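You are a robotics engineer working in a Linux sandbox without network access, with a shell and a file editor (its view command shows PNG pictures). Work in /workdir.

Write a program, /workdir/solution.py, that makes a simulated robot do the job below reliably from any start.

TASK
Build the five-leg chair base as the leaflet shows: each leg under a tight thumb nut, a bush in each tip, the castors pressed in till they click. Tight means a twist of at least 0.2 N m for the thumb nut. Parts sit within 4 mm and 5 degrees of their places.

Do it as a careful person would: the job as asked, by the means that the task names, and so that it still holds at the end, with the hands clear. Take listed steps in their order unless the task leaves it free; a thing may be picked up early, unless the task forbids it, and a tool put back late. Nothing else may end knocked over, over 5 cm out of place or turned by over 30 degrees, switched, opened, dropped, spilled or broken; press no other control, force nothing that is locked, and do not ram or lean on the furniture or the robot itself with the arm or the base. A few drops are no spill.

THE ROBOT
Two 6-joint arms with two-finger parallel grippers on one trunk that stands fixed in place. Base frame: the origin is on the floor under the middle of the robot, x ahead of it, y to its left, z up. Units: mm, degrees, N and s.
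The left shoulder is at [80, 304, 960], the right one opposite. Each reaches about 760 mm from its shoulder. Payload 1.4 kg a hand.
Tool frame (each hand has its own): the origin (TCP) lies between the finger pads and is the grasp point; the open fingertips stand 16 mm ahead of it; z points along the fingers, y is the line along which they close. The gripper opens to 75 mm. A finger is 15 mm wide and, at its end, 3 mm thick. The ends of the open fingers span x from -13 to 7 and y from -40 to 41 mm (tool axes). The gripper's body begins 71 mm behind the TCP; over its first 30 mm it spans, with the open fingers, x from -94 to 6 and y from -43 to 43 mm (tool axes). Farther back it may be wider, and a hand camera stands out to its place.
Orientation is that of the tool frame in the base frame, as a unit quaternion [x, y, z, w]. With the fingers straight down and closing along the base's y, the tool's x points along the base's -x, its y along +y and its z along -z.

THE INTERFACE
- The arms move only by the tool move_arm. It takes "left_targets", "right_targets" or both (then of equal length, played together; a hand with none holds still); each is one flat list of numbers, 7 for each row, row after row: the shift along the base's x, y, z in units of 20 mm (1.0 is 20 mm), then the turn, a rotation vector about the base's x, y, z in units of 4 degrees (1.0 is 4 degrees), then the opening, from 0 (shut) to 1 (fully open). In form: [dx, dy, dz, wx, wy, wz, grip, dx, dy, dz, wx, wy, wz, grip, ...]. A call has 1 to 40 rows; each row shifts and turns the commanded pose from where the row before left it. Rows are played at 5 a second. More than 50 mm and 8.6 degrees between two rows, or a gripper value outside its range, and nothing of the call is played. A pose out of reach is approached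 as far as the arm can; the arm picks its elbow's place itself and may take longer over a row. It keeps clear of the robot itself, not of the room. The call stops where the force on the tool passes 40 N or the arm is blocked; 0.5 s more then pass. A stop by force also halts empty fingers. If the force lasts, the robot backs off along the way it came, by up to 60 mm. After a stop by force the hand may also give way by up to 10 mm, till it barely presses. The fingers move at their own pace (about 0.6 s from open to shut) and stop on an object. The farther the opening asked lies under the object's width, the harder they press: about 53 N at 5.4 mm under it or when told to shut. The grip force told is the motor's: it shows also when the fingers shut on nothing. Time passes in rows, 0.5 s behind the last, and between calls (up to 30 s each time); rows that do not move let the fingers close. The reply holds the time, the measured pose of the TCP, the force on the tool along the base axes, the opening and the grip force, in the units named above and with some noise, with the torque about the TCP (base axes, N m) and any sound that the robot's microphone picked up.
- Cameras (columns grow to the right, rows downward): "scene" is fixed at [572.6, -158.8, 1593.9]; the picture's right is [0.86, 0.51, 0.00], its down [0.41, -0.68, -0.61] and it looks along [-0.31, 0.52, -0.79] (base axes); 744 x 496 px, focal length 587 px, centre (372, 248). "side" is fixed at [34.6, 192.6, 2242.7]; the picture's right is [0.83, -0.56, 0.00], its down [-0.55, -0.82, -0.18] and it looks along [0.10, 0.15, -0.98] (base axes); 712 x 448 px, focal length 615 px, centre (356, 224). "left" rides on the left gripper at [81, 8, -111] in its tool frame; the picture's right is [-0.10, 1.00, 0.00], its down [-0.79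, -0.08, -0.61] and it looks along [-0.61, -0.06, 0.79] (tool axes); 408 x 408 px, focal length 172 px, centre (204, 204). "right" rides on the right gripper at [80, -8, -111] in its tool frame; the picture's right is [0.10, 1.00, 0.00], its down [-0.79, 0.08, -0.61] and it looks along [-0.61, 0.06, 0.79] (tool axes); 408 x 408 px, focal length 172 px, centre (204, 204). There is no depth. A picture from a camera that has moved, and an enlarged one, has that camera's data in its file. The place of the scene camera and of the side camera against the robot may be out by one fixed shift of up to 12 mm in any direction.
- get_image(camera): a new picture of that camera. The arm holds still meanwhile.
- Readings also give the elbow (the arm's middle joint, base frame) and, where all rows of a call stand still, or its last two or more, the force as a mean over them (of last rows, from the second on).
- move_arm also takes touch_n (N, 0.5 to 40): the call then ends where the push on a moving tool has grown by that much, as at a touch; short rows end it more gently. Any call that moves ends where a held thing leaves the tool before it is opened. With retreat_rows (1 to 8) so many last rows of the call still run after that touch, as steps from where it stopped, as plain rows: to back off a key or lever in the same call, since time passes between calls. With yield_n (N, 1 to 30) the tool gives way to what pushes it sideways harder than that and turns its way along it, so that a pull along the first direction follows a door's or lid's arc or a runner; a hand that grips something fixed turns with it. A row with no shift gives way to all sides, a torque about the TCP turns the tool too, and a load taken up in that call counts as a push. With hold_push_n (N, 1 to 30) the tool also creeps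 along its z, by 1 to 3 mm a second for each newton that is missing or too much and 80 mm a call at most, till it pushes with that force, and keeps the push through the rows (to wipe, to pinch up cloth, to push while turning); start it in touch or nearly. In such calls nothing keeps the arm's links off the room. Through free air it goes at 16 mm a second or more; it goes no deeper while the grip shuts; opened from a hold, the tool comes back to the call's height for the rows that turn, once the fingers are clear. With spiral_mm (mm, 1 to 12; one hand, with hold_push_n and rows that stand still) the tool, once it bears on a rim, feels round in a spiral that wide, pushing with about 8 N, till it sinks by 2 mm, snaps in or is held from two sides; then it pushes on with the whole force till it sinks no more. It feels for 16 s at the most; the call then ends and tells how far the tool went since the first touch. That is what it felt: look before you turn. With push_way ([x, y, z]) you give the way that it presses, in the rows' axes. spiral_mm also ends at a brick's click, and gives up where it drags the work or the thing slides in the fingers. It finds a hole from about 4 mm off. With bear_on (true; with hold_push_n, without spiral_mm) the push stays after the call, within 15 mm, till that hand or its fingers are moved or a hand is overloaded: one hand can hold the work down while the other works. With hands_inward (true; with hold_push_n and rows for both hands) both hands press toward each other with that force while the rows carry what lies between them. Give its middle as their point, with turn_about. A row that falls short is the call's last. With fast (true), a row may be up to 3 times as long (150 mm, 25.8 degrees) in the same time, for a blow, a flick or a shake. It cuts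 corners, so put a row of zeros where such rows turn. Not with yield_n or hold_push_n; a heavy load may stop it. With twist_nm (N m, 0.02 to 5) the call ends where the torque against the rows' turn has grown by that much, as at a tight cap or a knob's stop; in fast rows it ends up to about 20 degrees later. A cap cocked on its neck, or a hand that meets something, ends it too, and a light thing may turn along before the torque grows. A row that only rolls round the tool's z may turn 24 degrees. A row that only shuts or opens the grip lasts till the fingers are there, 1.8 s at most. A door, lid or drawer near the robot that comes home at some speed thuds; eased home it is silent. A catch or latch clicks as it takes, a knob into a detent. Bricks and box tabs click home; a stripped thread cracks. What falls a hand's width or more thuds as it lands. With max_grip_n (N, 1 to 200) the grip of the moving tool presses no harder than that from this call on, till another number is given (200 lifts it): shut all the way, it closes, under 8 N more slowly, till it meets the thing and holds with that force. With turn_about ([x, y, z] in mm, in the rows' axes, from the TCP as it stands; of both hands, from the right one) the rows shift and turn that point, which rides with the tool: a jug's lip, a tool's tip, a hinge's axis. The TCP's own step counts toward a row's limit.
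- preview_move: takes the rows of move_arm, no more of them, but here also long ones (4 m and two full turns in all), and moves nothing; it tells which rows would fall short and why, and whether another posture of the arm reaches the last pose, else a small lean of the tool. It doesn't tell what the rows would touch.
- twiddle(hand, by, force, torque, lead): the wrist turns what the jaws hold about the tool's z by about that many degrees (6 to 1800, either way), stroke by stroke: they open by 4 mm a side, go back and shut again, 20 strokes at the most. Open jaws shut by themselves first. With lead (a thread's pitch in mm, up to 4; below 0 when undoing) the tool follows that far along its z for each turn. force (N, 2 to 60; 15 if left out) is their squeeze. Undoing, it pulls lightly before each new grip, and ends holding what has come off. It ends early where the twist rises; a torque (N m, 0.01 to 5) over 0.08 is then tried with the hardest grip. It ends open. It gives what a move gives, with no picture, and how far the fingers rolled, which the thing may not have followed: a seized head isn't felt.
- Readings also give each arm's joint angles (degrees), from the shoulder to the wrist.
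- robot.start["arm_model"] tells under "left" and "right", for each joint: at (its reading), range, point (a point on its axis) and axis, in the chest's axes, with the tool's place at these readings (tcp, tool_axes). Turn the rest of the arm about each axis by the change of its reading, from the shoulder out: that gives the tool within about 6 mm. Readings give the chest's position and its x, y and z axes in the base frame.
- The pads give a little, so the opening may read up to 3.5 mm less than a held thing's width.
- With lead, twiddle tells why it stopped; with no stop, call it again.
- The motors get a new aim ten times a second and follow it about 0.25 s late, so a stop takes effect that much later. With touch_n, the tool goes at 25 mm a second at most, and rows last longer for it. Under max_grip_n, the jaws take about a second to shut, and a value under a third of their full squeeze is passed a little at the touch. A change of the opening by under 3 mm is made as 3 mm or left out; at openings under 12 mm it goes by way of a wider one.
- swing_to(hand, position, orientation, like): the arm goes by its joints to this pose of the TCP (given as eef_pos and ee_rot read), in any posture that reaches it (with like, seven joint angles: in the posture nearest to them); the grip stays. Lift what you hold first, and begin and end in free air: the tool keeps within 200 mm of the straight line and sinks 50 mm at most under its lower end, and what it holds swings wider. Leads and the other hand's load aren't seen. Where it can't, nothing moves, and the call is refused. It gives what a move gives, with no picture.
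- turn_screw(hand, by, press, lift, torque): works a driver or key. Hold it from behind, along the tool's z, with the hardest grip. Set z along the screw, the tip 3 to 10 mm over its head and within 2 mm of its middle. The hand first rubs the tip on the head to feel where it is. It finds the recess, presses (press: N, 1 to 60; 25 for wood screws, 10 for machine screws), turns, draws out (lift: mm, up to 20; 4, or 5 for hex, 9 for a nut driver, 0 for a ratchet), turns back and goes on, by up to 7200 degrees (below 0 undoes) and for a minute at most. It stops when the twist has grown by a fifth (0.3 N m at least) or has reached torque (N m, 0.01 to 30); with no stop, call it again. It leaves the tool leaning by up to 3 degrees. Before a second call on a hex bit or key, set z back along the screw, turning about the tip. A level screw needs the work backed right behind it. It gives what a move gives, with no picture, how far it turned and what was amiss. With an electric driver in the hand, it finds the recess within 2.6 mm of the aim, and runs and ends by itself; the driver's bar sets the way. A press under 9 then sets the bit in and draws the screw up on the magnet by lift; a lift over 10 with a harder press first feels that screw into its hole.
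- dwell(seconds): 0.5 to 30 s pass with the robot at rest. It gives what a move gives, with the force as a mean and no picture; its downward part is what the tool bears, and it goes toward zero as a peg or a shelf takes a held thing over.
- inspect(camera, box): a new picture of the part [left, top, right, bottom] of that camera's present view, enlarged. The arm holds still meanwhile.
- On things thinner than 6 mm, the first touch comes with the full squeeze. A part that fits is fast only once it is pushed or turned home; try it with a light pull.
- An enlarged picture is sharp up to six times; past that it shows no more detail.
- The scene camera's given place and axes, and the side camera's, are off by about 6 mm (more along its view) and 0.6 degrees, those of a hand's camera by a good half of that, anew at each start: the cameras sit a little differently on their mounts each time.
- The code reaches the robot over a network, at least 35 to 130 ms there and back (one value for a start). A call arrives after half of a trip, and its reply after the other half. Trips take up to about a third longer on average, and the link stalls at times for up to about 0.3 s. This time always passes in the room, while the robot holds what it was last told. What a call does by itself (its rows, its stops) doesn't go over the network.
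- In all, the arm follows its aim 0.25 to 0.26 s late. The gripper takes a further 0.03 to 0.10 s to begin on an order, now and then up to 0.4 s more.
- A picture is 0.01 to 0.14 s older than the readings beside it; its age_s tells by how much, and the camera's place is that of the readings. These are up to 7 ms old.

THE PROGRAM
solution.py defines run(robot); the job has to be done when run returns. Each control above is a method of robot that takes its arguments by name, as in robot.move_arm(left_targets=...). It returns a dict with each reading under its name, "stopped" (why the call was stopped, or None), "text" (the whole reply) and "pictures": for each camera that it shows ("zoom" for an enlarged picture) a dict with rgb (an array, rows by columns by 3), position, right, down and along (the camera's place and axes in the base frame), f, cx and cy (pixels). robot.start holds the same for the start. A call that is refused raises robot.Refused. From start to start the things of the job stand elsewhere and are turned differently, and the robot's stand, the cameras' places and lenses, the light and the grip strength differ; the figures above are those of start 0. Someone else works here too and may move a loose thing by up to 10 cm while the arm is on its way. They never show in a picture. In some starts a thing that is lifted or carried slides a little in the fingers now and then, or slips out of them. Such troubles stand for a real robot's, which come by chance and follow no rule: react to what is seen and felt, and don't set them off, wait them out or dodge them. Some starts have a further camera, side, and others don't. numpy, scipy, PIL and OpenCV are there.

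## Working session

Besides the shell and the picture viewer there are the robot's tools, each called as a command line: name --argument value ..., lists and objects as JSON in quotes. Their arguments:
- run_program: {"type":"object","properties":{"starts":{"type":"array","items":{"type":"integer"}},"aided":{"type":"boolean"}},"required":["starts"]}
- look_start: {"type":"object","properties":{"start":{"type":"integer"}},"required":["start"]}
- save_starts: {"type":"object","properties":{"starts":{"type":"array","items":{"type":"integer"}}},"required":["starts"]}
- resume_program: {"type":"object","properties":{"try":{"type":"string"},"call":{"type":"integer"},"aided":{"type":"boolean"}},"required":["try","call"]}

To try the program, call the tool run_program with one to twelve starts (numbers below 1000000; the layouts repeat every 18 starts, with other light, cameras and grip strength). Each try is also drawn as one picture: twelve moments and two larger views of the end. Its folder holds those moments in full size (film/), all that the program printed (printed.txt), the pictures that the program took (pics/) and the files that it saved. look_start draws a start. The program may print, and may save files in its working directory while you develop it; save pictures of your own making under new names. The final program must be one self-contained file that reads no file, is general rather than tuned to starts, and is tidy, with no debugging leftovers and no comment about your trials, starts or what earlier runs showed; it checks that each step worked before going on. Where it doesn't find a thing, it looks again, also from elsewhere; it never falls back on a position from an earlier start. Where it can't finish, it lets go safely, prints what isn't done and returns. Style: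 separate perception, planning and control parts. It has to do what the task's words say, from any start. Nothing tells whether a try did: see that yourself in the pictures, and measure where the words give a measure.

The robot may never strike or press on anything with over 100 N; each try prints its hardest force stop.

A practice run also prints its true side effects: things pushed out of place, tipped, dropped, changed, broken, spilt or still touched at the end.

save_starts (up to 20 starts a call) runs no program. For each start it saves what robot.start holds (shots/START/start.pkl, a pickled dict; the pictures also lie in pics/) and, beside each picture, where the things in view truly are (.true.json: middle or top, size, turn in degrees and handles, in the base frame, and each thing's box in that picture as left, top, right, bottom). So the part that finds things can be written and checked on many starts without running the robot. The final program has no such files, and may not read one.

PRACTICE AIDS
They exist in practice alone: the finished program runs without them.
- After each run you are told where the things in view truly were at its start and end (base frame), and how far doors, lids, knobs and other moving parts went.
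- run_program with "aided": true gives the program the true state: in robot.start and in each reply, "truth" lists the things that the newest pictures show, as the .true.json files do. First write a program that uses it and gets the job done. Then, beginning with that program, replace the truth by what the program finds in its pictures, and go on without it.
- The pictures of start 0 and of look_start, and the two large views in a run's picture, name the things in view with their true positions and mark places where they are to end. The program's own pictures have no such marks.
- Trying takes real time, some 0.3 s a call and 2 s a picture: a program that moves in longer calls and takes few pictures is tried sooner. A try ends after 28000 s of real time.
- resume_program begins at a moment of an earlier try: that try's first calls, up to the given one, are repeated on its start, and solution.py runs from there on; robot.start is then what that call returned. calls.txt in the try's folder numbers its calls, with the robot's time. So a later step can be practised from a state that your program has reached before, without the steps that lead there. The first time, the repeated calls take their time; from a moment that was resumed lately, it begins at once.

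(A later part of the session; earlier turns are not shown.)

```bash
cd /workdir; cat m/75_skills.py; cat devrun.py x/hooks.py
```

```text
# =============================================================================
# Control: handling loose things
# =============================================================================

FULL_GRIP, LIGHT_GRIP = 200, 14     # N


class Handler:
    """Picks parts up, puts them down and slides things; each step is checked, and a failed one raises Trouble."""

    def __init__(self, shop):
        self.shop, self.scene = shop, shop.scene

    def _approach(self, move):
        """Looks at the part from over the move's first tool pose; returns how it lies off the plan, if not by much."""
        arm, part, planned = move.arm, move.part, move.part.pose
        tips = transform(move.tools[0], finger_points(move.opening))[:, 2].min()
        self.shop.travel(arm, raised(arm.errors, move.tools[0], part.points()[:, 2].max() - tips + 16), move.opening)
        place = self.scene.place_under(part.kind, part.pose)
        if place is not None:
            self.shop.watch_seat(arm, part.kind, place)
        elif not self.shop.recheck(arm, part):
            raise Trouble(f"the {part.kind} is not where it was")
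        offset = difference(part.pose, planned)
        return part.pose @ inverse(planned) if length(offset[:3]) < 6 and length(offset[3:]) < 8 else None

    def grasp(self, pick):
        """Shuts the fingers on a part and returns guesses at its hold; none if the pick must be planned anew."""
        arm, part, motion = pick.arm, pick.part, self._approach(pick)
        if motion is None:
            return []
        arm.lower(motion @ pick.tools[0], pick.pinch)
        arm.set_grip(0, max_grip_n=FULL_GRIP)
        if not -5 < arm.width - pick.width < 8:
            raise Trouble(f"the fingers missed the {part.kind}")
        as_it_lay = inverse(arm.tool) @ part.pose @ pick.twin
        slip = difference(as_it_lay @ inverse(pick.hold) @ shift(*pick.pinch), shift(*pick.pinch))
        squared = nudge(slip * [1, 0, 1, 0, 1, 0], pick.pinch) @ pick.hold
        self.scene.loose.remove(part)
        arm.load, arm.hold = part, squared
        return [squared, shift(y=-slip[1]) @ as_it_lay]

    def pick_up(self, arm, guesses):
        arm.lift(32, 5)
        self.shop.measure_hold(arm, guesses=guesses)

    def put_down(self, arm, pose):
        part = arm.load
        self.shop.travel(arm, shift(z=16) @ pose @ inverse(arm.hold))
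        self.shop.measure_hold(arm, 0.0)
        arm.lower(pose @ inverse(arm.hold), transform(arm.hold, MIDDLES[part.kind]))
        part.pose = arm.load_pose
        self.scene.loose.append(part)
        arm.release(16, 40)
        if not self.shop.recheck(arm, part):
            raise Trouble(f"the {part.kind} did not stay where it was put")

    def _is_seated(self, arm):
        """Whether the part in the fingers is so far into a seat that lifting it might lift the hub."""
        kind = arm.load.kind
        place = self.scene.place_under(kind, arm.load_pose)
        if place is None:
            return False
        return self.scene.offset(kind, place, arm.load_pose)[2] < ENTRY[kind] - WELL_IN[kind] or arm.is_caught()

    def get_clear(self, arm):
        """Takes the hand up from wherever it is; what it holds is left in its seat or put down."""
        arm.anchor()
        if arm.load:
            arm.set_grip(0, max_grip_n=FULL_GRIP)
            if arm.width < 5 or self._is_seated(arm):
                arm.load = None
        if not arm.load:
            arm.set_grip(arm.width + 12)
        arm.lift(max(self.scene.level + 110 - arm.tool[2, 3], 30))
        if arm.load:
            self.shop.measure_hold(arm, 0.0)
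            self.put_down(arm, Planner(self.scene, [arm], arm.load.kind, [], True).destination(arm)[1])

    def drag(self, drag):
        """Bears lightly on a part with the shut fingertips and pulls it along."""
        arm, part, motion = drag.arm, drag.part, self._approach(drag)
        if motion is None:
            return
        start = shift(*transform(motion, middle(part)) - middle(part)) @ drag.tools[0]
        way, tip = drag.tools[-1, :3, 3] - drag.tools[0, :3, 3], FINGERTIP * UP
        arm.go(arm.line(shift(z=4) @ start, 5))
        arm.trim(start, tip, 1.5, yaw_weight=0)
        arm.dip(tip, transform(start, tip)[2] - 2, push=3)
        arm.go(arm.line(shift(*way) @ arm.tool, 3), force=1.5 * unit(way) - 3 * UP)
        part.pose = shift(*way) @ part.pose
        arm.lift(30)
        if not self.shop.recheck(arm, part):
            raise Trouble(f"the {part.kind} did not follow the fingers")

    def shift_hub(self, arm, way):
        """Slides the hub with its jig, pulling no harder than it takes."""
        scene, shop, pinch = self.scene, self.shop, 12 * UP
        tool, width = hub_grasp(scene, arm, way)
        shop.travel(arm, shift(z=35) @ tool, width + 11)
        before = scene.hub.pose
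        shop.observe(arm, {scene.hub: sliding(3, 1)}, [(transform(tool, pinch), 60)])
        arm.lower(scene.hub.pose @ inverse(before) @ tool, pinch)
        arm.set_grip(0, max_grip_n=FULL_GRIP)
        start, force = arm.tool, 4.0
        for _ in range(30):
            rest = (start[:3, 3] + way - arm.tool[:3, 3]) * [1, 1, 0]
            if rest @ unit(way) < 6 or arm.width < width - 9:
                break
            aim = shift(*way - rest + 8 * unit(rest)) @ start
            if arm.push(aim, force * unit(rest) + min(force, 10) * UP, transform(aim, pinch)):
                break
            if length((start[:3, 3] + way - arm.tool[:3, 3])[:2]) > length(rest) - 3:
                force += 2
        arm.set_grip(0, 2)
        scene.carry(shift(*(arm.tool[:3, 3] - start[:3, 3]) * [1, 1, 0]))
        arm.release(11, 60)
        shop.relocate_hub(arm)


# =============================================================================
# Control: fitting the parts
# =============================================================================

# How far past the rim a part must have sunk to count as in, and the height from which it needs no more stirring.
WELL_IN = {"leg": 7.0, "nut": 2.4, "bush": 6.0, "castor": 7.0}
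DEEP = {"leg": 7.5, "bush": 9.0, "castor": 9.0}
# Where to feel for the way in: along the camera's view, and across it.
PECKS = [(0, 0), (2.5, 0), (-2.5, 0), (0, 2.3), (0, -2.3), (5, 0), (-5, 0), (0, 0)]
TRIM_WEIGHTS = {"leg": (0.7, 1.4), "nut": (0.5, 0.0), "bush": (0.4, 0.0), "castor": (0.4, 0.4)}    # of tilt and yaw
PRESSES = (6, 11, 16, 20, 24, 28, 32, 36, 40, 46, 54)      # N


class Seating:
    """Brings the part in an arm's fingers home at a place; pose is the one of its twins that suits the hand."""

    def __init__(self, shop, arm, place, pose):
        self.shop, self.scene, self.arm, self.place = shop, shop.scene, arm, place
        self.kind, self.first_hold, self.aside = arm.load.kind, arm.hold, np.zeros(3)
        turn = heading((inverse(self.scene.seat(self.kind, place)) @ pose)[:3, 0])
        self.twin = turn_z(turn * (self.kind in ROUND))

    @property
    def tip(self):
        """The part's tip in the tool frame."""
        return transform(self.arm.hold, TIPS[self.kind])

    def offset(self):
        return self.scene.offset(self.kind, self.place, self.arm.load_pose)

    def goal(self, height):
        """The tool's pose with the part at that height over its seat."""
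        seat = self.scene.seat(self.kind, self.place)
        return shift(*self.aside + height * UP) @ seat @ self.twin @ inverse(self.arm.hold)

    def enter(self):
        """Feels for the way in with light pecks, first where the camera has it and then round about."""
        arm, kind, first_way = self.arm, self.kind, 0
        self.shop.travel(arm, self.goal(ENTRY[kind] + 16))
        for along, across in PECKS:
            self._line_up(first_way * along, across)
            rim = transform(self.goal(ENTRY[kind]), self.tip)[2]
            arm.dip(self.tip, rim - 3, push=2)
            height = self._sink(ENTRY[kind] - WELL_IN[kind], 2, 0)
            if height < ENTRY[kind] - WELL_IN[kind]:
                return
            # A part that touches too soon is farther from the camera than it seemed.
            first_way = first_way or (-1 if height > ENTRY[kind] else 1)
            arm.dip(self.tip, rim + 4)
            if kind == "nut" and self.offset()[2] < height + 3.5 and arm.is_caught():
                return
        raise Trouble(f"the {kind} does not find its way in")

    def _line_up(self, along, across):
        """Brings the part, by sight, to just over its stud or hole, or that far beside it."""
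        arm, kind = self.arm, self.kind
        for _ in range(4):
            views = self.shop.watch_seat(arm, kind, self.place)
            self.shop.measure_hold(arm, views=views)
            slid = difference(inverse(arm.hold), inverse(self.first_hold))
            if length(slid[:3]) > 8 or length(slid[3:]) > 9:
                raise Trouble(f"the {kind} has slid in the fingers")
            sight = transform(arm.tool, self.tip) - views[0].camera.position
            self.aside = transform(turn_z(heading(sight)), [along, across, 0])
            target = self.goal(ENTRY[kind])
            miss = transform(target, self.tip) - transform(arm.tool, self.tip)
            if miss[2] > -2:
                arm.settle(self.tip, transform(target, self.tip)[2] + 4.5, 2)
            if length(miss[:2]) > 6 or miss[2] < -9:
                arm.go(arm.line(shift(z=5) @ target, 4))
            elif arm.trim(target, self.tip, 0.7, *TRIM_WEIGHTS[kind]) < 2:
                return

    def _sink(self, height, force, stirs):
        """Pushes the part gently down to that height, stirring harder each time it catches; returns its height."""
        catches, now = 0, self.offset()[2]
        while now > height and catches <= stirs:
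            tip = transform(self.arm.tool, self.tip)
            wiggle = about_upright(tip, 0.8 * catches * (-1) ** catches)
            goal = wiggle @ self.goal(max(now - (5 if stirs else 3), -1))
            self.arm.push(goal, -(force + catches) * UP, tip, 1.2 * catches)
            before, now = now, self.offset()[2]
            if now > before - 1:
                catches += 1 if stirs and now > DEEP[self.kind] else stirs + 1
        return now

    def finish(self):
        """Brings home a part that has found its way in, lets go and checks it."""
        arm, kind, key = self.arm, self.kind, (self.kind, self.place)
        self.aside = np.clip(self.offset(), -3, 3) * [1, 1, 0]
        if kind == "nut":
            height, arm.load = np.clip(self.offset()[2], 0, 9), None
            Screwing(self.scene, arm, self.place).run(height)
            self.scene.fast.add(key)
        else:
            self._swivel()
            if self._sink(0.5, 3, 3) > DEEP[kind] and kind == "leg":
                raise Trouble("the leg does not sink into its channel")
            if kind == "castor" and key not in self.scene.fast:
                self._press()
                self.scene.fast.add(key)
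        arm.release(12, 50 if kind == "castor" else 30)
        self.shop.examine(arm, kind, self.place)
        if key not in self.scene.fitted:
            raise Trouble(f"the {kind} does not sit at its place")

    def _swivel(self):
        """Turns the part about its tip to the heading that it is to have."""
        arm = self.arm
        turn = difference(self.goal(0), arm.tool)[5]
        if abs(turn) > 2.5:
            turns = about_upright(transform(arm.tool, self.tip), np.linspace(0, turn, int(abs(turn) / 4) + 2)[1:])
            arm.go(arm.joints_for(turns @ arm.tool), force=np.zeros(3))

    def _press(self):
        """Presses a castor in ever harder till it clicks."""
        arm = self.arm
        arm.clicked = False
        for force in PRESSES:
            arm.push(self.goal(0), -force * UP, arm.load_pose[:3, 3])
            if arm.clicked:
                return
            if length(self.offset()[:2]) > 8 or self.offset()[2] < -14:
                break
        raise Trouble("the castor does not click")


class Screwing:
    """Runs a nut down its stud with a light grip, which slips when it bears, and tightens it with a hard one."""

    TIGHT = 0.5             # N m as the motors read it, which leaves room for their friction
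    PITCH = 1.25
    GRASP_HEIGHT = 20.0     # of the TCP over the nut's foot

    def __init__(self, scene, arm, place):
        self.arm, self.seat = arm, scene.seat("nut", place)[:3, 3]

    def run(self, height):
        twists = []
        self.arm.set_grip(0, max_grip_n=LIGHT_GRIP)
        while height > -1.5:
            height -= self._stroke(2.0 * (not twists))
            twists.append(self.arm.moment[2])
            if len(twists) > 2 and height < 3.5 and twists[-1] > np.median(twists[:-1]) + 0.09:
                break
            self._regrip(max(height, 0), STROKE, LIGHT_GRIP)
        self._tighten()

    def _stroke(self, sink):
        """Turns the nut down as far as the wrist goes, and returns by how much it should have sunk."""
        arm, start = self.arm, self.arm.tool
        angle = STROKE + hand_roll(arm.side, start)
        travel, shares = angle / 360 * self.PITCH, np.linspace(0, 1, int(abs(angle) / 8) + 2)[1:]
        tools = shift(z=-(travel + sink) * shares) @ about_upright(self.seat, -angle * shares) @ start
        arm.go(arm.joints_for(tools), force=np.zeros(3))
        return travel

    def _regrip(self, height, roll, grip):
        """Opens the fingers, rolls the hand back and takes the nut anew, with its foot at that height."""
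        arm = self.arm
        arm.set_grip(38, 2)
        now = hand_roll(arm.side, arm.tool)
        rolls = heading(self.seat - shoulder(arm.side)) + np.linspace(now, roll, int(abs(roll - now) / 8) + 2)[1:]
        place = shift(*self.seat + (height + self.GRASP_HEIGHT) * UP)
        arm.go(arm.joints_for(place @ turn_z(rolls) @ FINGERS_DOWN @ shift(-Grasps.PAD_MIDDLE)))
        arm.set_grip(0, max_grip_n=grip)
        if not 20 < arm.width < 30:
            raise Trouble("the fingers missed the nut on its stud")

    def _tighten(self):
        arm = self.arm
        for _ in range(8):
            self._regrip(0, 30, FULL_GRIP)
            for lead in itertools.chain((3, 5, 7, 8, 9), itertools.repeat(10, 10)):
                arm.send([arm.joints_for(about_upright(self.seat, -lead) @ arm.tool) + arm.bias] * 4)
                if arm.moment[2] > self.TIGHT and lead >= 7:
                    return
                if hand_roll(arm.side, arm.tool) < -60:
                    break
        raise Trouble("the nut does not get tight")
import pickle,time,traceback,re,os,io
np.set_printoptions(precision=2,suppress=True,linewidth=250)
cv2.setNumThreads(1)
BASE=0
class Logged:
    def __init__(s,robot):
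        s.r=robot;s.start=robot.start;s.Refused=robot.Refused;s.log=[('start',{},s.slim(robot.start))];s.last=dict(robot.start)
    def slim(s,r):
        r=dict(r)
        if 'pictures' in r: r['pictures']={k:{a:b for a,b in dict(p).items() if a!='rgb'} for k,p in r['pictures'].items()}
        return r
    def __getattr__(s,name):
        if name.startswith('_'): raise AttributeError(name)
        def call(**k):
            try: r=getattr(s.r,name)(**k)
            except s.Refused as e:
                s.log.append((name,k,{'refused':str(e)}));P('REFUSED',name,str(e)[:200]);raise
            s.log.append((name,k,s.slim(r)));s.last.update(r)
            if r.get('stopped') or 'heard' in r['text']: P('  !!',name,'#%d'%N(),r.get('stopped'),[l for l in extra(r) if 'heard' in l])
            return r
        return call
_out=[]
def P(*v):
    if not _out: _out.append(open('out.txt','w',buffering=1))
    _out[0].write(' '.join(map(str,v))+'\n')
def N(): return BASE+len(R.log)-1
def extra(r): return [l for l in r['text'].split('\n') if not re.match(r'(left_|right_|chest|time_s)',l)]
class Pk(pickle.Pickler):
    def persistent_id(s,o):
        if isinstance(o,type) and globals().get(o.__name__) is o and o.__module__==Body.__module__: return 'c:'+o.__name__
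        if isinstance(o,Logged): return 'r:'
        if isinstance(o,Shape):
            for k,v in SHAPES.items():
                if v is o: return 's:'+k
        if isinstance(o,Relief): return 'n:'
class Un(pickle.Unpickler):
    def persistent_load(s,p): return {'c':lambda:globals()[p[2:]],'r':lambda:globals().get('R'),'s':lambda:SHAPES[p[2:]],'n':lambda:None}[p[0]]()
def dump(name,obj):
    with open(name,'wb') as f: Pk(f).dump(obj)
def undump(name): return Un(open(name,'rb')).load()
def checkpoint(W): dump('ck_%d.pkl'%N(),W);P('CK',N(),'t%.0f'%R.last['time_s'],'cpu%.0f'%time.process_time())
def restore(run,n):
    global BASE
    import glob
    BASE=n;W=undump(glob.glob(f'/workdir/runs/{run}_*/ck_{n}.pkl')[0]);W.scene.settle();return W
def overlay(view,bodies,scale=1,screens=(),mask=False):
    im=view.rgb.copy()
    if mask: im[view.hidden>0]=(im[view.hidden>0]*.7+np.array([0,50,0])).astype(np.uint8)
    im=cv2.resize(im,None,fx=scale,fy=scale,interpolation=cv2.INTER_CUBIC);S=[s for b in list(bodies)+list(screens) for s in b.solids()]
    col={'board':(0,255,255),'hub':(255,0,255),'leg':(0,255,0),'nut':(255,0,0),'bush':(0,0,255),'castor':(255,255,0)}
    for b in bodies:
        Q,_=visible_edges(view,b,S)
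        for u in view.project(transform(b.pose,Q))*scale-.5: cv2.circle(im,(int(u[0]*16),int(u[1]*16)),14,col.get(b.kind,(255,0,0)),-1,cv2.LINE_AA,4)
    return im
def side_by_side(ims):
    h=max(i.shape[0] for i in ims);return np.hstack([np.pad(i,((0,h-i.shape[0]),(0,0),(0,0))) for i in ims])
def snap(tag,views,bodies): cv2.imwrite(f'o{N():04d}_{tag}.jpg',side_by_side([overlay(v,bodies) for v in views])[...,::-1])
def after(cls,name):
    def deco(f):
        old=getattr(cls,name) if cls else globals()[name]
        def new(*a,**k):
            r=old(*a,**k);f(r,*a,**k);return r
        setattr(cls,name,new) if cls else globals().__setitem__(name,new)
    return deco
def run(robot):
    global R
    R=Logged(robot)
    try: main(R)
    except Exception: P(traceback.format_exc());print(traceback.format_exc()[-400:])
    finally: pickle.dump(R.log,open('log.pkl','wb'));P('END t%.0f cpu%.0f'%(R.last['time_s'],time.process_time()))
_print=print
class Cap(BaseException): pass
TROUBLES=[]
def print(*a):
    _print(*a);P('PRINT #%d'%N(),*a)
    if str(a[0]).startswith('trouble'): TROUBLES.append(a)
def f1(v): return '['+' '.join('%.1f'%x for x in np.ravel(v))+']'
def gd(arm,T):
    q=arm.errors.joints_for(T);return '%s t%.0f J5%+.0f J6%+.0f el%.0f'%(arm.side[0],angle_between(T[:3,2],-UP),q[4]-90,q[5],q[2])
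def desc(p): return '%s %s t%.0f %.0f/%.2f'%(p.kind,middle(p).round().astype(int),angle_between(p.pose[:3,2],UP),p.merit,p.support)
def around(cls,name):
    def deco(f):
        old=getattr(cls,name) if cls else globals()[name]
        def new(*a,**k): return f(old,*a,**k)
        setattr(cls,name,new) if cls else globals().__setitem__(name,new)
    return deco
@around(None,'choose_move')
def _(old,scene,arms,kind,places,failures):
    checkpoint(JOB)
    if R.last['time_s']-R.start['time_s']>TMAX or len(TROUBLES)>=TRMAX: raise Cap()
    m=old(scene,arms,kind,places,failures)
    P('MOVE',type(m).__name__,*([desc(m.part),'c%.0f'%getattr(m,'cost',0),gd(m.arm,m.tools[0]),'op%.0f'%m.opening] if m else []));return m
@after(Workshop,'survey')
def _(r,W,c,*a,**k):
    S=W.scene;P('survey #%d'%N(),len(c),'missing',[S.missing(k) for k in ORDER],'weak',[desc(p) for p in S.loose if p.support<.68])
    if HARD and not hasattr(S,'skip'):
        S.skip=[]
        for kind in ORDER:
            parts=S.supply(kind);pl=Planner(S,list(W.arms.values()),kind,[],False) if 0 else None
            def hard(p):
                d=min(length((middle(p)-shoulder(s))[:2]) for s in MIRROR)
                odd=0 if kind=='leg' and p.pose[2,2]>.9 else 150*(angle_between(p.pose[:3,2],UP)>(60 if kind=='castor' else 20))
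                return d+odd+300*(d>640)
            S.skip+=sorted(parts,key=hard)[:max(len(parts)-len(ONLY),0)]
@around(Scene,'supply')
def _(old,S,kind):
    parts=old(S,kind)
    if sys._getframe(2).f_code.co_name!='choose_move': return parts
    return [p for p in parts if p not in getattr(S,'skip',())] or parts
@around(Workshop,'observe')
def _(old,W,arm,free=None,spots=(),screens=()):
    b={x:x.pose for x in(free or{})};t=arm.tool;views,fit=old(W,arm,free,spots,screens)
    LAST[:]=[views,'cam%s '%f1(difference(arm.tool,t))+' '.join('%s %.2f%s'%(x.kind,fit.support(x),f1(difference(x.pose,p)[[0,1,2,5]])) for x,p in b.items())]
    if not arm.load and SNAP: snap('obs',views,W.scene.bodies())
    return views,fit
LAST=[]
@around(Workshop,'recheck')
def _(old,W,arm,part):
    p=part.pose;r=old(W,arm,part);P('  recheck #%d'%N(),r,'%.2f'%part.support,f1(difference(part.pose,p)),LAST[1] if VERB else '');return r
@around(None,'held_part')
def _(old,views,kind,tool,holds,screens):
    p=old(views,kind,tool,holds,screens)
    if SNAP: snap('held',views,[p]+screens)
    P('  held #%d %.2f'%(N(),p.support),f1(difference(inverse(tool)@p.pose,holds[0])),LAST[1] if VERB else '');return p
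@around(None,'occupant')
def _(old,views,scene,kind,place):
    p=old(views,scene,kind,place)
    if SNAP: snap('occ',views,[p]+scene.bodies())
    P('  occupant #%d'%N(),kind,place,'%.2f'%p.support,'home' if scene.is_home(kind,place,p.pose) else 'NOT',f1(np.r_[scene.offset(kind,place,p.pose),difference(p.pose,scene.seat(kind,place))[3:]]),LAST[1] if VERB else '');return p
@around(Arm,'lower')
def _(old,arm,tool,point): old(arm,tool,point);P('  lower #%d'%N(),f1(difference(arm.tool,tool)))
@after(Handler,'grasp')
def _(r,F,pick): P('  grasp','w%.1f/%.1f'%(pick.arm.width,pick.width),*([f1(difference(pick.arm.hold,pick.hold))] if r else['replan']))
@after(Planner,'destination')
def _(r,pl,arm,*a): P('  dest',r[0],*([r[1][:3,3].round(),'t%.0f'%angle_between(r[1][:3,2],UP),gd(arm,r[1]@inverse(arm.hold))] if r[1] is not None else []))
@after(Arm,'is_caught')
def _(r,arm): P('  caught',r)
@after(Seating,'_sink')
def _(r,F,h,force,stirs): P('  %s #%d h%.1f'%('sink' if stirs else 'peck',N(),r),f1(np.r_[F.offset()[:2],difference(F.arm.tool,F.goal(0))[3:]]),'Fz%.0f'%F.arm.force[2])
TW=[]
@after(Screwing,'_stroke')
def _(r,F,*a): TW.append('%.2f'%F.arm.moment[2])
@around(Screwing,'_tighten')
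def _(old,F):
    P('  strokes',*TW);TW.clear();n=len(R.log);s=F.arm.side
    try: old(F)
    finally: P('  tighten',*['%.2f/%.0f'%(r[s+'_moment'][2],r[s+'_joint angles'][6]) for _,_,r in R.log[n+2:] if 'left_moment' in r])
@around(Seating,'_press')
def _(old,F):
    n=len(R.log);s=F.arm.side
    try: old(F)
    finally: P('  press',f1(F.offset()),*['%.0f/%.1f'%(r[s+'_contact_force'][2],r[s+'_eef_pos'][2]) for _,_,r in R.log[n:] if 'left_moment' in r])
@around(Handler,'shift_hub')
def _(old,F,arm,way):
    n=len(R.log);h=F.scene.hub.pose;checkpoint(JOB)
    try: old(F,arm,way)
    finally: P('hub',f1(way),f1(difference(F.scene.hub.pose,h)),*['%.0f,%.0f/%.0f,%.0f'%(length(r['left_contact_force'][:2]),r['left_contact_force'][2],r['left_eef_pos'][0],r['left_eef_pos'][2]) for _,_,r in R.log[n:] if r.get('left_finger_force',0)>20])
def truths(W):
    T={}
    if 'truth' not in R.start: return
    for name,(lens,cam) in W.fixed.items():
        for k in range(5):
            box=lens.box_round(transform(inverse(cam.pose),transform(W.scene.hub.pose@turn_z(72*k),[110,0,40])),120)
            if box:
                for t in R.inspect(camera=name,box=box)['truth']: T[t['name'],tuple(t['centre'])]=t
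    dump('truth.pkl',list(T.values()))
import sys
VERB=0;RESUME=None;ONLY=None;HARD=False;TMAX=5000;TRMAX=10;SNAP=True
@around(Scene,'open_places')
def _(old,S,kind):
    if not ONLY: return old(S,kind)
    if not hasattr(S,'only'):
        order=np.argsort([-length(transform(S.hub.pose@turn_z(72*k),[188,0,0])-shoulder('left')) for k in PLACES]);S.only=[order[k] for k in ONLY]
    return [p for p in old(S,kind) if p in S.only]
def main(R):
    global JOB,BASE
    try:
        if RESUME:
            import glob
            BASE=RESUME[1];JOB=undump(glob.glob(f'/workdir/runs/{RESUME[0]}/ck_{RESUME[1]}.pkl')[0]);JOB.scene.settle()
            if not JOB.scene.fitted: JOB.place_hub()
            JOB.work()
        else:
            JOB=Job(R);JOB.do()
    except (Trouble,R.Refused) as t: print('gave up',t)
    except Cap: print('capped')
    JOB.finish();truths(JOB.shop)
```

```bash
cd /workdir; cat m/30_vision.py m/35_search.py
```

```text
# =============================================================================
# Perception: fitting models to the edges in pictures
# =============================================================================

class Camera:
    """The pose of a camera (x right, y down, z ahead), shared by its pictures."""

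    def __init__(self, pose):
        self.pose = np.array(pose)

    @property
    def position(self):
        return self.pose[:3, 3]


class Lens:
    """What a camera covers when its picture is not enlarged."""

    def __init__(self, picture):
        self.focal, self.centre = picture["f"], np.array([picture["cx"], picture["cy"]])
        self.size = np.array(picture["rgb"].shape[1::-1])

    def box_round(self, point, radius):
        """The part of the picture that holds a ball round this point (camera frame), if any."""
        pixel = self.centre + self.focal * point[:2] / max(point[2], 1e-3)
        if (pixel < 0).any() or (pixel > self.size).any():
            return None
        share = np.clip(2 * radius * self.focal * length(point) / point[2] ** 2 / self.size.min(), 1 / 6, 1)
        corner = np.clip(pixel - share * self.size / 2, 0, (1 - share) * self.size)
        return np.r_[corner, corner + share * self.size].tolist()


def stated_camera_pose(picture):
    axes = np.array([picture["right"], picture["down"], picture["along"]], float).T
    return make_pose(picture["position"], Rotation.from_matrix(axes).as_matrix())


class View:
    """One picture, with its brightness and warmth (red over blue) on a log scale."""

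    def __init__(self, picture, camera):
        self.camera, self.rgb = camera, picture["rgb"]
        self.focal, self.centre = picture["f"], np.array([picture["cx"], picture["cy"]])
        self.size = np.array(self.rgb.shape[1::-1])
        logs = np.log(self.rgb.astype(np.float32) + 20)
        channels = np.dstack([logs.mean(2), 1.2 * (logs[..., 0] - logs[..., 2])])
        self.channels = cv2.GaussianBlur(channels, (0, 0), 0.7)
        self.hidden = np.zeros(self.rgb.shape[:2], np.uint8)

    def local(self, points):
        return (points - self.camera.position) @ self.camera.pose[:3, :3]

    def project(self, points):
        """Pixel places of points; those behind the camera land far outside."""
        local = self.local(points)
        return self.centre + self.focal * local[..., :2] / np.maximum(local[..., 2:], 1e-3)

    def on_level(self, pixels, height):
        """The points at that height which show at these pixels."""
        flat = (np.asarray(pixels, float) - self.centre) / self.focal
        rays = np.concatenate([flat, np.ones_like(flat[..., :1])], -1) @ self.camera.pose[:3, :3].T
        drop = np.minimum(rays[..., 2:], -1e-3)
        return self.camera.position + rays * (height - self.camera.position[2]) / drop

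    def scale(self, point):
        """Pixels to a millimetre at that point."""
        return self.focal / max(self.local(point)[2], 20.0)

    def shows(self, pixels, border=0):
        inside = ((pixels >= border) & (pixels < self.size - border)).all(-1)
        cells = np.where(inside[..., None], pixels, 0).astype(int)
        return inside & (self.hidden[cells[..., 1], cells[..., 0]] == 0)

    def sample(self, image, pixels):
        """Values of an image of this view's size at pixel places (rows of places)."""
        places = np.clip(pixels - 0.5, -1e4, 1e4).astype(np.float32)
        return cv2.remap(image, places[..., 0], places[..., 1], cv2.INTER_LINEAR,
                         borderMode=cv2.BORDER_REPLICATE)

    def cover(self, mask, corners, margin):
        """Marks in a mask the convex hull of these points, widened by margin (mm)."""
        corners = corners[self.local(corners)[:, 2] > 15]
        if len(corners) >= 3:
            hull = cv2.convexHull(np.clip(self.project(corners), -3e4, 3e4).astype(np.int32))
            cv2.fillConvexPoly(mask, hull, 1)
            cv2.polylines(mask, [hull], True, 1, int(np.clip(2 * margin * self.scale(corners.mean(0)), 1, 200)))

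    def hide(self, corners, margin):
        self.cover(self.hidden, corners, margin)

    def slopes(self):
        return [cv2.Sobel(self.channels, cv2.CV_32F, dx, 1 - dx, scale=0.125) for dx in (1, 0)]

    def responses(self, tolerance):
        """For eight directions, how surely an edge of that direction lies within tolerance (pixels)."""
        slopes = self.slopes()
        across = [length(slopes[0] * np.cos(a) + slopes[1] * np.sin(a)).astype(np.float32)
                  for a in np.radians(22.5 * np.arange(8))]
        disc = cv2.getStructuringElement(cv2.MORPH_ELLIPSE, (tolerance | 1, tolerance | 1))
        layers = []
        for k in range(8):
            strength = np.clip((across[k] - 1.6 * across[k - 4] - 0.01) / 0.035, 0, 1) * (self.hidden == 0)
            strength = cv2.GaussianBlur(cv2.dilate(strength, disc), (0, 0), 0.4 * tolerance)
            layers.append(strength - 0.7 * cv2.blur(strength, (8 * tolerance + 9,) * 2))
        return np.array(layers, np.float16)

    def agreement(self, points, tangents, tolerance):
        """How well edge points (any array of them) lie on edges; 0 where they do not show."""
        pixels, _, normals = edge_normals(self, points, tangents)
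        shown = self.shows(pixels)
        cells = np.where(shown[..., None], pixels, 0).astype(int)
        directions = np.round(heading(normals) / 22.5).astype(int) % 8
        return self.responses(tolerance)[directions, cells[..., 1], cells[..., 0]].astype(np.float32) * shown


def crossing(solid, starts, ways):
    """At which multiples of their ways rays enter and leave a solid (enter >= leave: they miss it)."""
    pose, half, is_round = solid
    starts, ways = (starts - pose[:3, 3]) @ pose[:3, :3], ways @ pose[:3, :3]
    ways[abs(ways) < 1e-9] = 1e-9
    ends = np.stack([(-half - starts) / ways, (half - starts) / ways])
    enter, leave = ends.min(0).max(1), ends.max(0).min(1)
    if is_round:
        a, b = (ways[:, :2] ** 2).sum(1), (starts[:, :2] * ways[:, :2]).sum(1)
        root = np.sqrt(np.maximum(b * b - a * ((starts[:, :2] ** 2).sum(1) - half[0] ** 2), 0))
        enter, leave = np.maximum(enter, (-b - root) / a), np.minimum(leave, (root - b) / a)
    return enter, leave


def inside(points, solids, margin=0.0):
    """Which of the points lie within margin of one of the solids."""
    result = np.zeros(points.shape[:-1], bool)
    for pose, half, is_round in solids:
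        local = (points - pose[:3, 3]) @ pose[:3, :3]
        result |= (abs(local) < half + margin).all(-1) & (length(local[..., :2]) * is_round < half[0] + margin)
    return result


def blocked(points, eye, solids):
    """Which of the points lie behind or inside one of the solids, seen from eye."""
    result = np.zeros(len(points), bool)
    rays = eye - points
    sights = unit(rays)
    for pose, half, is_round in solids:
        offsets = pose[:3, 3] - points
        along = np.maximum((offsets * sights).sum(1), 0)
        near = np.flatnonzero(~result & ((offsets ** 2).sum(1) - along ** 2 < half @ half))
        if len(near):
            enter, leave = crossing((pose, half - 0.2, is_round), points[near], rays[near])
            result[near] = (leave > np.maximum(enter, 0)) & (enter < 1)
    return result


CHAMFER_DEPTH = 2.0         # an edge sunk this little under a face still shows


def visible_edges(view, body, solids):
    """Edge points and tangents of a body, in its own frame, that show in a view."""
    points, tangents = body.shape.edges(transform(inverse(body.pose), view.camera.position))
    placed = transform(body.pose, points)
    keep = np.flatnonzero(view.shows(view.project(placed), 3))
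    nearer = placed[keep] + CHAMFER_DEPTH * unit(view.camera.position - placed[keep])
    keep = keep[~blocked(nearer, view.camera.position, solids)]
    return points[keep], tangents[keep]


def edge_normals(view, points, tangents):
    pixels = view.project(points)
    along = unit(view.project(points + 0.1 * tangents) - pixels)
    return pixels, along, np.stack([-along[..., 1], along[..., 0]], -1)


def match_edges(view, points, tangents, reach):
    """For each model point the edge within reach (pixels) across it: place, normal, weight."""
    pixels, along, normals = edge_normals(view, points, tangents)
    steps = np.arange(-reach - 1, reach + 1.1, 0.5)
    lines = pixels[:, None] + steps[:, None] * normals[:, None]
    profiles = sum(view.sample(view.channels, lines + aside * along[:, None]) for aside in (-1.5, 0, 1.5)) / 3
    slopes, steps = length(profiles[:, 2:] - profiles[:, :-2]), steps[2:-2]
    before, middle, after = slopes[:, :-2], slopes[:, 1:-1], slopes[:, 2:]
    merit = (middle >= before) * (middle >= after) * np.sqrt(middle) * np.exp(-1.4 * (steps / reach) ** 2)
    best = np.arange(len(points)), merit.argmax(1)
    bend = np.minimum(before[best] - 2 * middle[best] + after[best], -1e-9)
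    offsets = steps[best[1]] + np.clip(0.25 * (before[best] - after[best]) / bend, -0.5, 0.5)
    weights = np.clip((middle[best] - 0.02) / 0.05, 0, 1) * (merit[best] > 0)
    return pixels + offsets[:, None] * normals, normals, weights


def loosely(shift_mm, turn_deg):
    return np.diag([shift_mm] * 3 + [turn_deg] * 3).astype(float)


def sliding(shift_mm, turn_deg):
    return np.diag([shift_mm, shift_mm, 0, 0, 0, turn_deg]).astype(float)


def hinged(frame, origin, spreads):
    """The freedom of a body with this origin to shift along and turn about the axes of a frame."""
    axes = frame[:3, :3]
    levers = np.radians(np.cross(axes.T, origin - frame[:3, 3])).T
    return np.block([[axes, levers], [np.zeros((3, 3)), axes]]) * spreads


class Fit:
    """Moves cameras and bodies until the bodies' edges lie on those in the views.

    freedom maps each camera or body that may move to a 6 x 6 matrix whose columns
    are its likely shifts and turns. Bodies under screens only hide others.
    """

    EDGE_NOISE, SHAPE_NOISE = 0.6, 0.3          # pixels and mm

    def __init__(self, views, bodies, freedom, reaches=(8, 6, 4, 3, 2, 2), screens=()):
        self.views, self.bodies = views, bodies
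        self.screens = [body for body in screens if body not in bodies]
        self.columns = {thing: slice(6 * k, 6 * k + 6) for k, thing in enumerate(freedom)}
        self.freedom, self.starts = freedom, {thing: thing.pose for thing in freedom}
        self.state = np.zeros(6 * len(freedom))
        self.information = np.eye(len(self.state))
        for number, reach in enumerate(reaches):
            if number % 2 == 0:
                self._choose_edges()
            matches = self._match(reach)
            for _ in range(3 if freedom else 0):
                self._step(matches, reach)
        self._rate(self._match(2.5))

    def _choose_edges(self):
        solids = [solid for body in self.bodies + self.screens for solid in body.solids()]
        edges = [(view, body, *visible_edges(view, body, solids))
                 for view in self.views for body in self.bodies]
        self.edges = [entry for entry in edges if len(entry[2])]

    def _match(self, reach):
        return [match_edges(view, transform(body.pose, points), tangents @ body.pose[:3, :3].T, reach)
                for view, body, points, tangents in self.edges]

    def _step(self, matches, reach):
        information, pull = np.eye(len(self.state)), self.state.copy()
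        for (view, body, points, _), (places, normals, weights) in zip(self.edges, matches):
            placed = transform(body.pose, points)
            local = view.local(placed)
            misses = ((view.project(placed) - places) * normals).sum(1)
            slopes = np.c_[normals, -(normals * local[:, :2]).sum(1) / local[:, 2]]
            slopes = (slopes * view.focal / local[:, 2:]) @ view.camera.pose[:3, :3].T
            rows = np.zeros((len(points), len(self.state)))
            for thing, sign in ((body, 1), (view.camera, -1)):
                if thing in self.freedom:
                    turns = np.radians(np.cross(placed - thing.position, slopes))
                    rows[:, self.columns[thing]] = sign * np.c_[slopes, turns] @ self.freedom[thing]
            noise = np.hypot(self.EDGE_NOISE, self.SHAPE_NOISE * view.focal / local[:, 2])
            weights = weights / (1 + (misses / np.maximum(noise, reach / 4)) ** 2) / noise ** 2
            information += rows.T @ (rows * weights[:, None])
            pull += rows.T @ (weights * misses)
        self.state -= np.linalg.solve(information, pull)
        self.information = information
        for thing, start in self.starts.items():
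            thing.pose = nudge(self.freedom[thing] @ self.state[self.columns[thing]], start[:3, 3]) @ start

    def _rate(self, matches):
        self.seen = {body: 0 for body in self.bodies}
        self.hits = {body: 0.0 for body in self.bodies}
        for (view, body, points, _), (places, _, weights) in zip(self.edges, matches):
            misses = length(view.project(transform(body.pose, points)) - places)
            tolerance = 0.9 + 0.2 * view.scale(body.position)
            self.seen[body] += len(points)
            self.hits[body] += (weights * (misses < tolerance)).sum()

    def support(self, body=None):
        """The share of a body's visible edge points (or of all) that lie on an edge."""
        bodies = self.bodies if body is None else [body]
        return sum(self.hits[b] for b in bodies) / max(sum(self.seen[b] for b in bodies), 1)

    def covariance(self, thing):
        columns, freedom = self.columns[thing], self.freedom[thing]
        return freedom @ np.linalg.inv(self.information)[columns, columns] @ freedom.T


def grid(*axes):
    """All combinations of the values of the axes, as one array for each axis."""
    return [values.ravel() for values in np.meshgrid(*axes)]


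def find_camera(view, bodies, covariance, screens=()):
    """Fits a view's camera to known bodies, after a search over its turn if that is unsure."""
    camera, start = view.camera, view.camera.pose
    reach = min(2.5 * np.sqrt(np.diag(covariance)[3:].max()), 10.5)
    if reach > 1.5:
        solids = [solid for body in [*bodies, *screens] for solid in body.solids()]
        edges = [(body.pose, *visible_edges(view, body, solids)) for body in bodies]
        points = np.concatenate([transform(pose, points) for pose, points, _ in edges])[::2]
        tangents = np.concatenate([tangents @ pose[:3, :3].T for pose, _, tangents in edges])[::2]
        steps = np.arange(-reach, reach + 0.1, 1.3)
        turns = Rotation.from_rotvec(np.transpose(grid(steps, steps, steps)), degrees=True).as_matrix()
        scores = view.agreement((points - camera.position) @ turns + camera.position, tangents @ turns, 4).sum(1)
        starts = [make_pose(camera.position, turns[k] @ start[:3, :3]) for k in np.argsort(-scores)[[0, 3, 9]]]
        freedom = loosely(12, 2)
    else:
        starts, freedom = [start], 2 * np.linalg.cholesky(covariance)
    results = []
    for camera.pose in starts:
        results.append((Fit([view], bodies, {camera: freedom}, (9, 7, 5, 4, 3, 2, 2), screens), camera.pose))
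    fit, camera.pose = max(results, key=lambda result: sum(result[0].hits.values()))
    return fit


# =============================================================================
# Perception: finding the board, the hub and the leaflet
# =============================================================================

TABLE_LEVELS = np.arange(660.0, 841.0, 15.0)


def best_of(views, kind, poses, freedom, count=4, screens=()):
    """Rates rough poses of a big thing, fits the most likely ones and returns the best with its fit."""
    shape = SHAPES[kind]
    every = max(len(shape.points) // 130, 1)
    points, tangents = shape.points[::every], shape.tangents[::every]
    scores = np.concatenate([
        sum(view.agreement(transform(some, points), tangents @ np.swapaxes(some[:, :3, :3], 1, 2), 5).sum(1)
            for view in views)
        for some in np.array_split(poses, len(poses) // 2000 + 1)])
    results = []
    for _ in range(count):
        body = Body(kind, poses[scores.argmax()])
        outline = transform(body.pose, points[::20])
        scores[length(transform(poses, points[::20]) - outline).max(1) < 25] = -np.inf
        results.append((body, Fit(views, [body], {body: freedom}, (9, 7, 5, 4, 3, 2), screens)))
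    return max(results, key=lambda result: result[1].hits[result[0]])


def blue_spots(view):
    """Pixel places of small blue patches in warmer surroundings, the clearest first."""
    warmth = view.channels[..., 1]
    contrast = cv2.GaussianBlur(warmth, (0, 0), 12) - cv2.GaussianBlur(warmth, (0, 0), 2)
    peaks = (contrast == cv2.dilate(contrast, np.ones((15, 15)))) & (view.hidden == 0)
    rows, columns = np.nonzero(peaks)
    return np.c_[columns, rows][np.argsort(-contrast[peaks])[:14]] + 0.5


def find_hub(view, levels=TABLE_LEVELS):
    """The hub, by taking each blue spot for one of the pads of its jig."""
    pads = np.concatenate([view.on_level(blue_spots(view), level + CHANNEL_FLOOR) for level in levels])
    poses = shift(*pads.T)[:, None] @ turn_z(np.arange(0, 360, 2.0)) @ shift(-PAD_RADIUS, 0, -CHANNEL_FLOOR)
    return best_of([view], "hub", poses.reshape(-1, 4, 4), np.diag([15, 15, 15, 0, 0, 3.0]))


def find_board(view, hub):
    """The board on which the hub stands."""
    along, across, turn = grid(np.arange(-160, 161, 10.0), np.arange(-100, 101, 10.0), np.arange(0, 360, 1.5))
    poses = shift(*hub.position) @ turn_z(turn) @ shift(across, along)
    warmth = cv2.GaussianBlur(view.channels[..., 1], (0, 0), 2)
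    rim = np.array([(x, y, 0) for x in (-1, 0, 1) for y in (-1, -0.5, 0, 0.5, 1) if max(abs(x), abs(y)) == 1])
    contrast = 0.0
    for margin, sign in ((-15, 1), (15, -1)):
        pixels = view.project(transform(poses, rim * np.r_[BOARD_HALF + margin, 0]))
        cells = np.clip(pixels, 0, view.size - 1).astype(int)
        contrast = contrast + sign * warmth[cells[..., 1], cells[..., 0]]
    likely = poses[np.argsort(-np.clip(contrast, -0.5, 0.5).sum(1))[:6000]]
    return best_of([view], "board", likely, np.diag([15, 15, 3, 0, 0, 2.0]), 6, [hub])


def find_leaflet(views, board):
    """The leaflet behind the board; where it does not show, its place is taken to be the nearest."""
    x, y, turn = grid(np.arange(0, 121, 8.0), np.arange(-120, 121, 8.0), np.arange(-12, 12.1, 1.5))
    edge = board.pose @ shift(BOARD_HALF[0], 0, -BOARD_THICKNESS)
    leaflet, fit = best_of(views, "leaflet", edge @ shift(x, y) @ turn_z(turn), sliding(15, 3), 3)
    return leaflet if fit.support() > 0.3 else Body("leaflet", edge @ shift(35))
```

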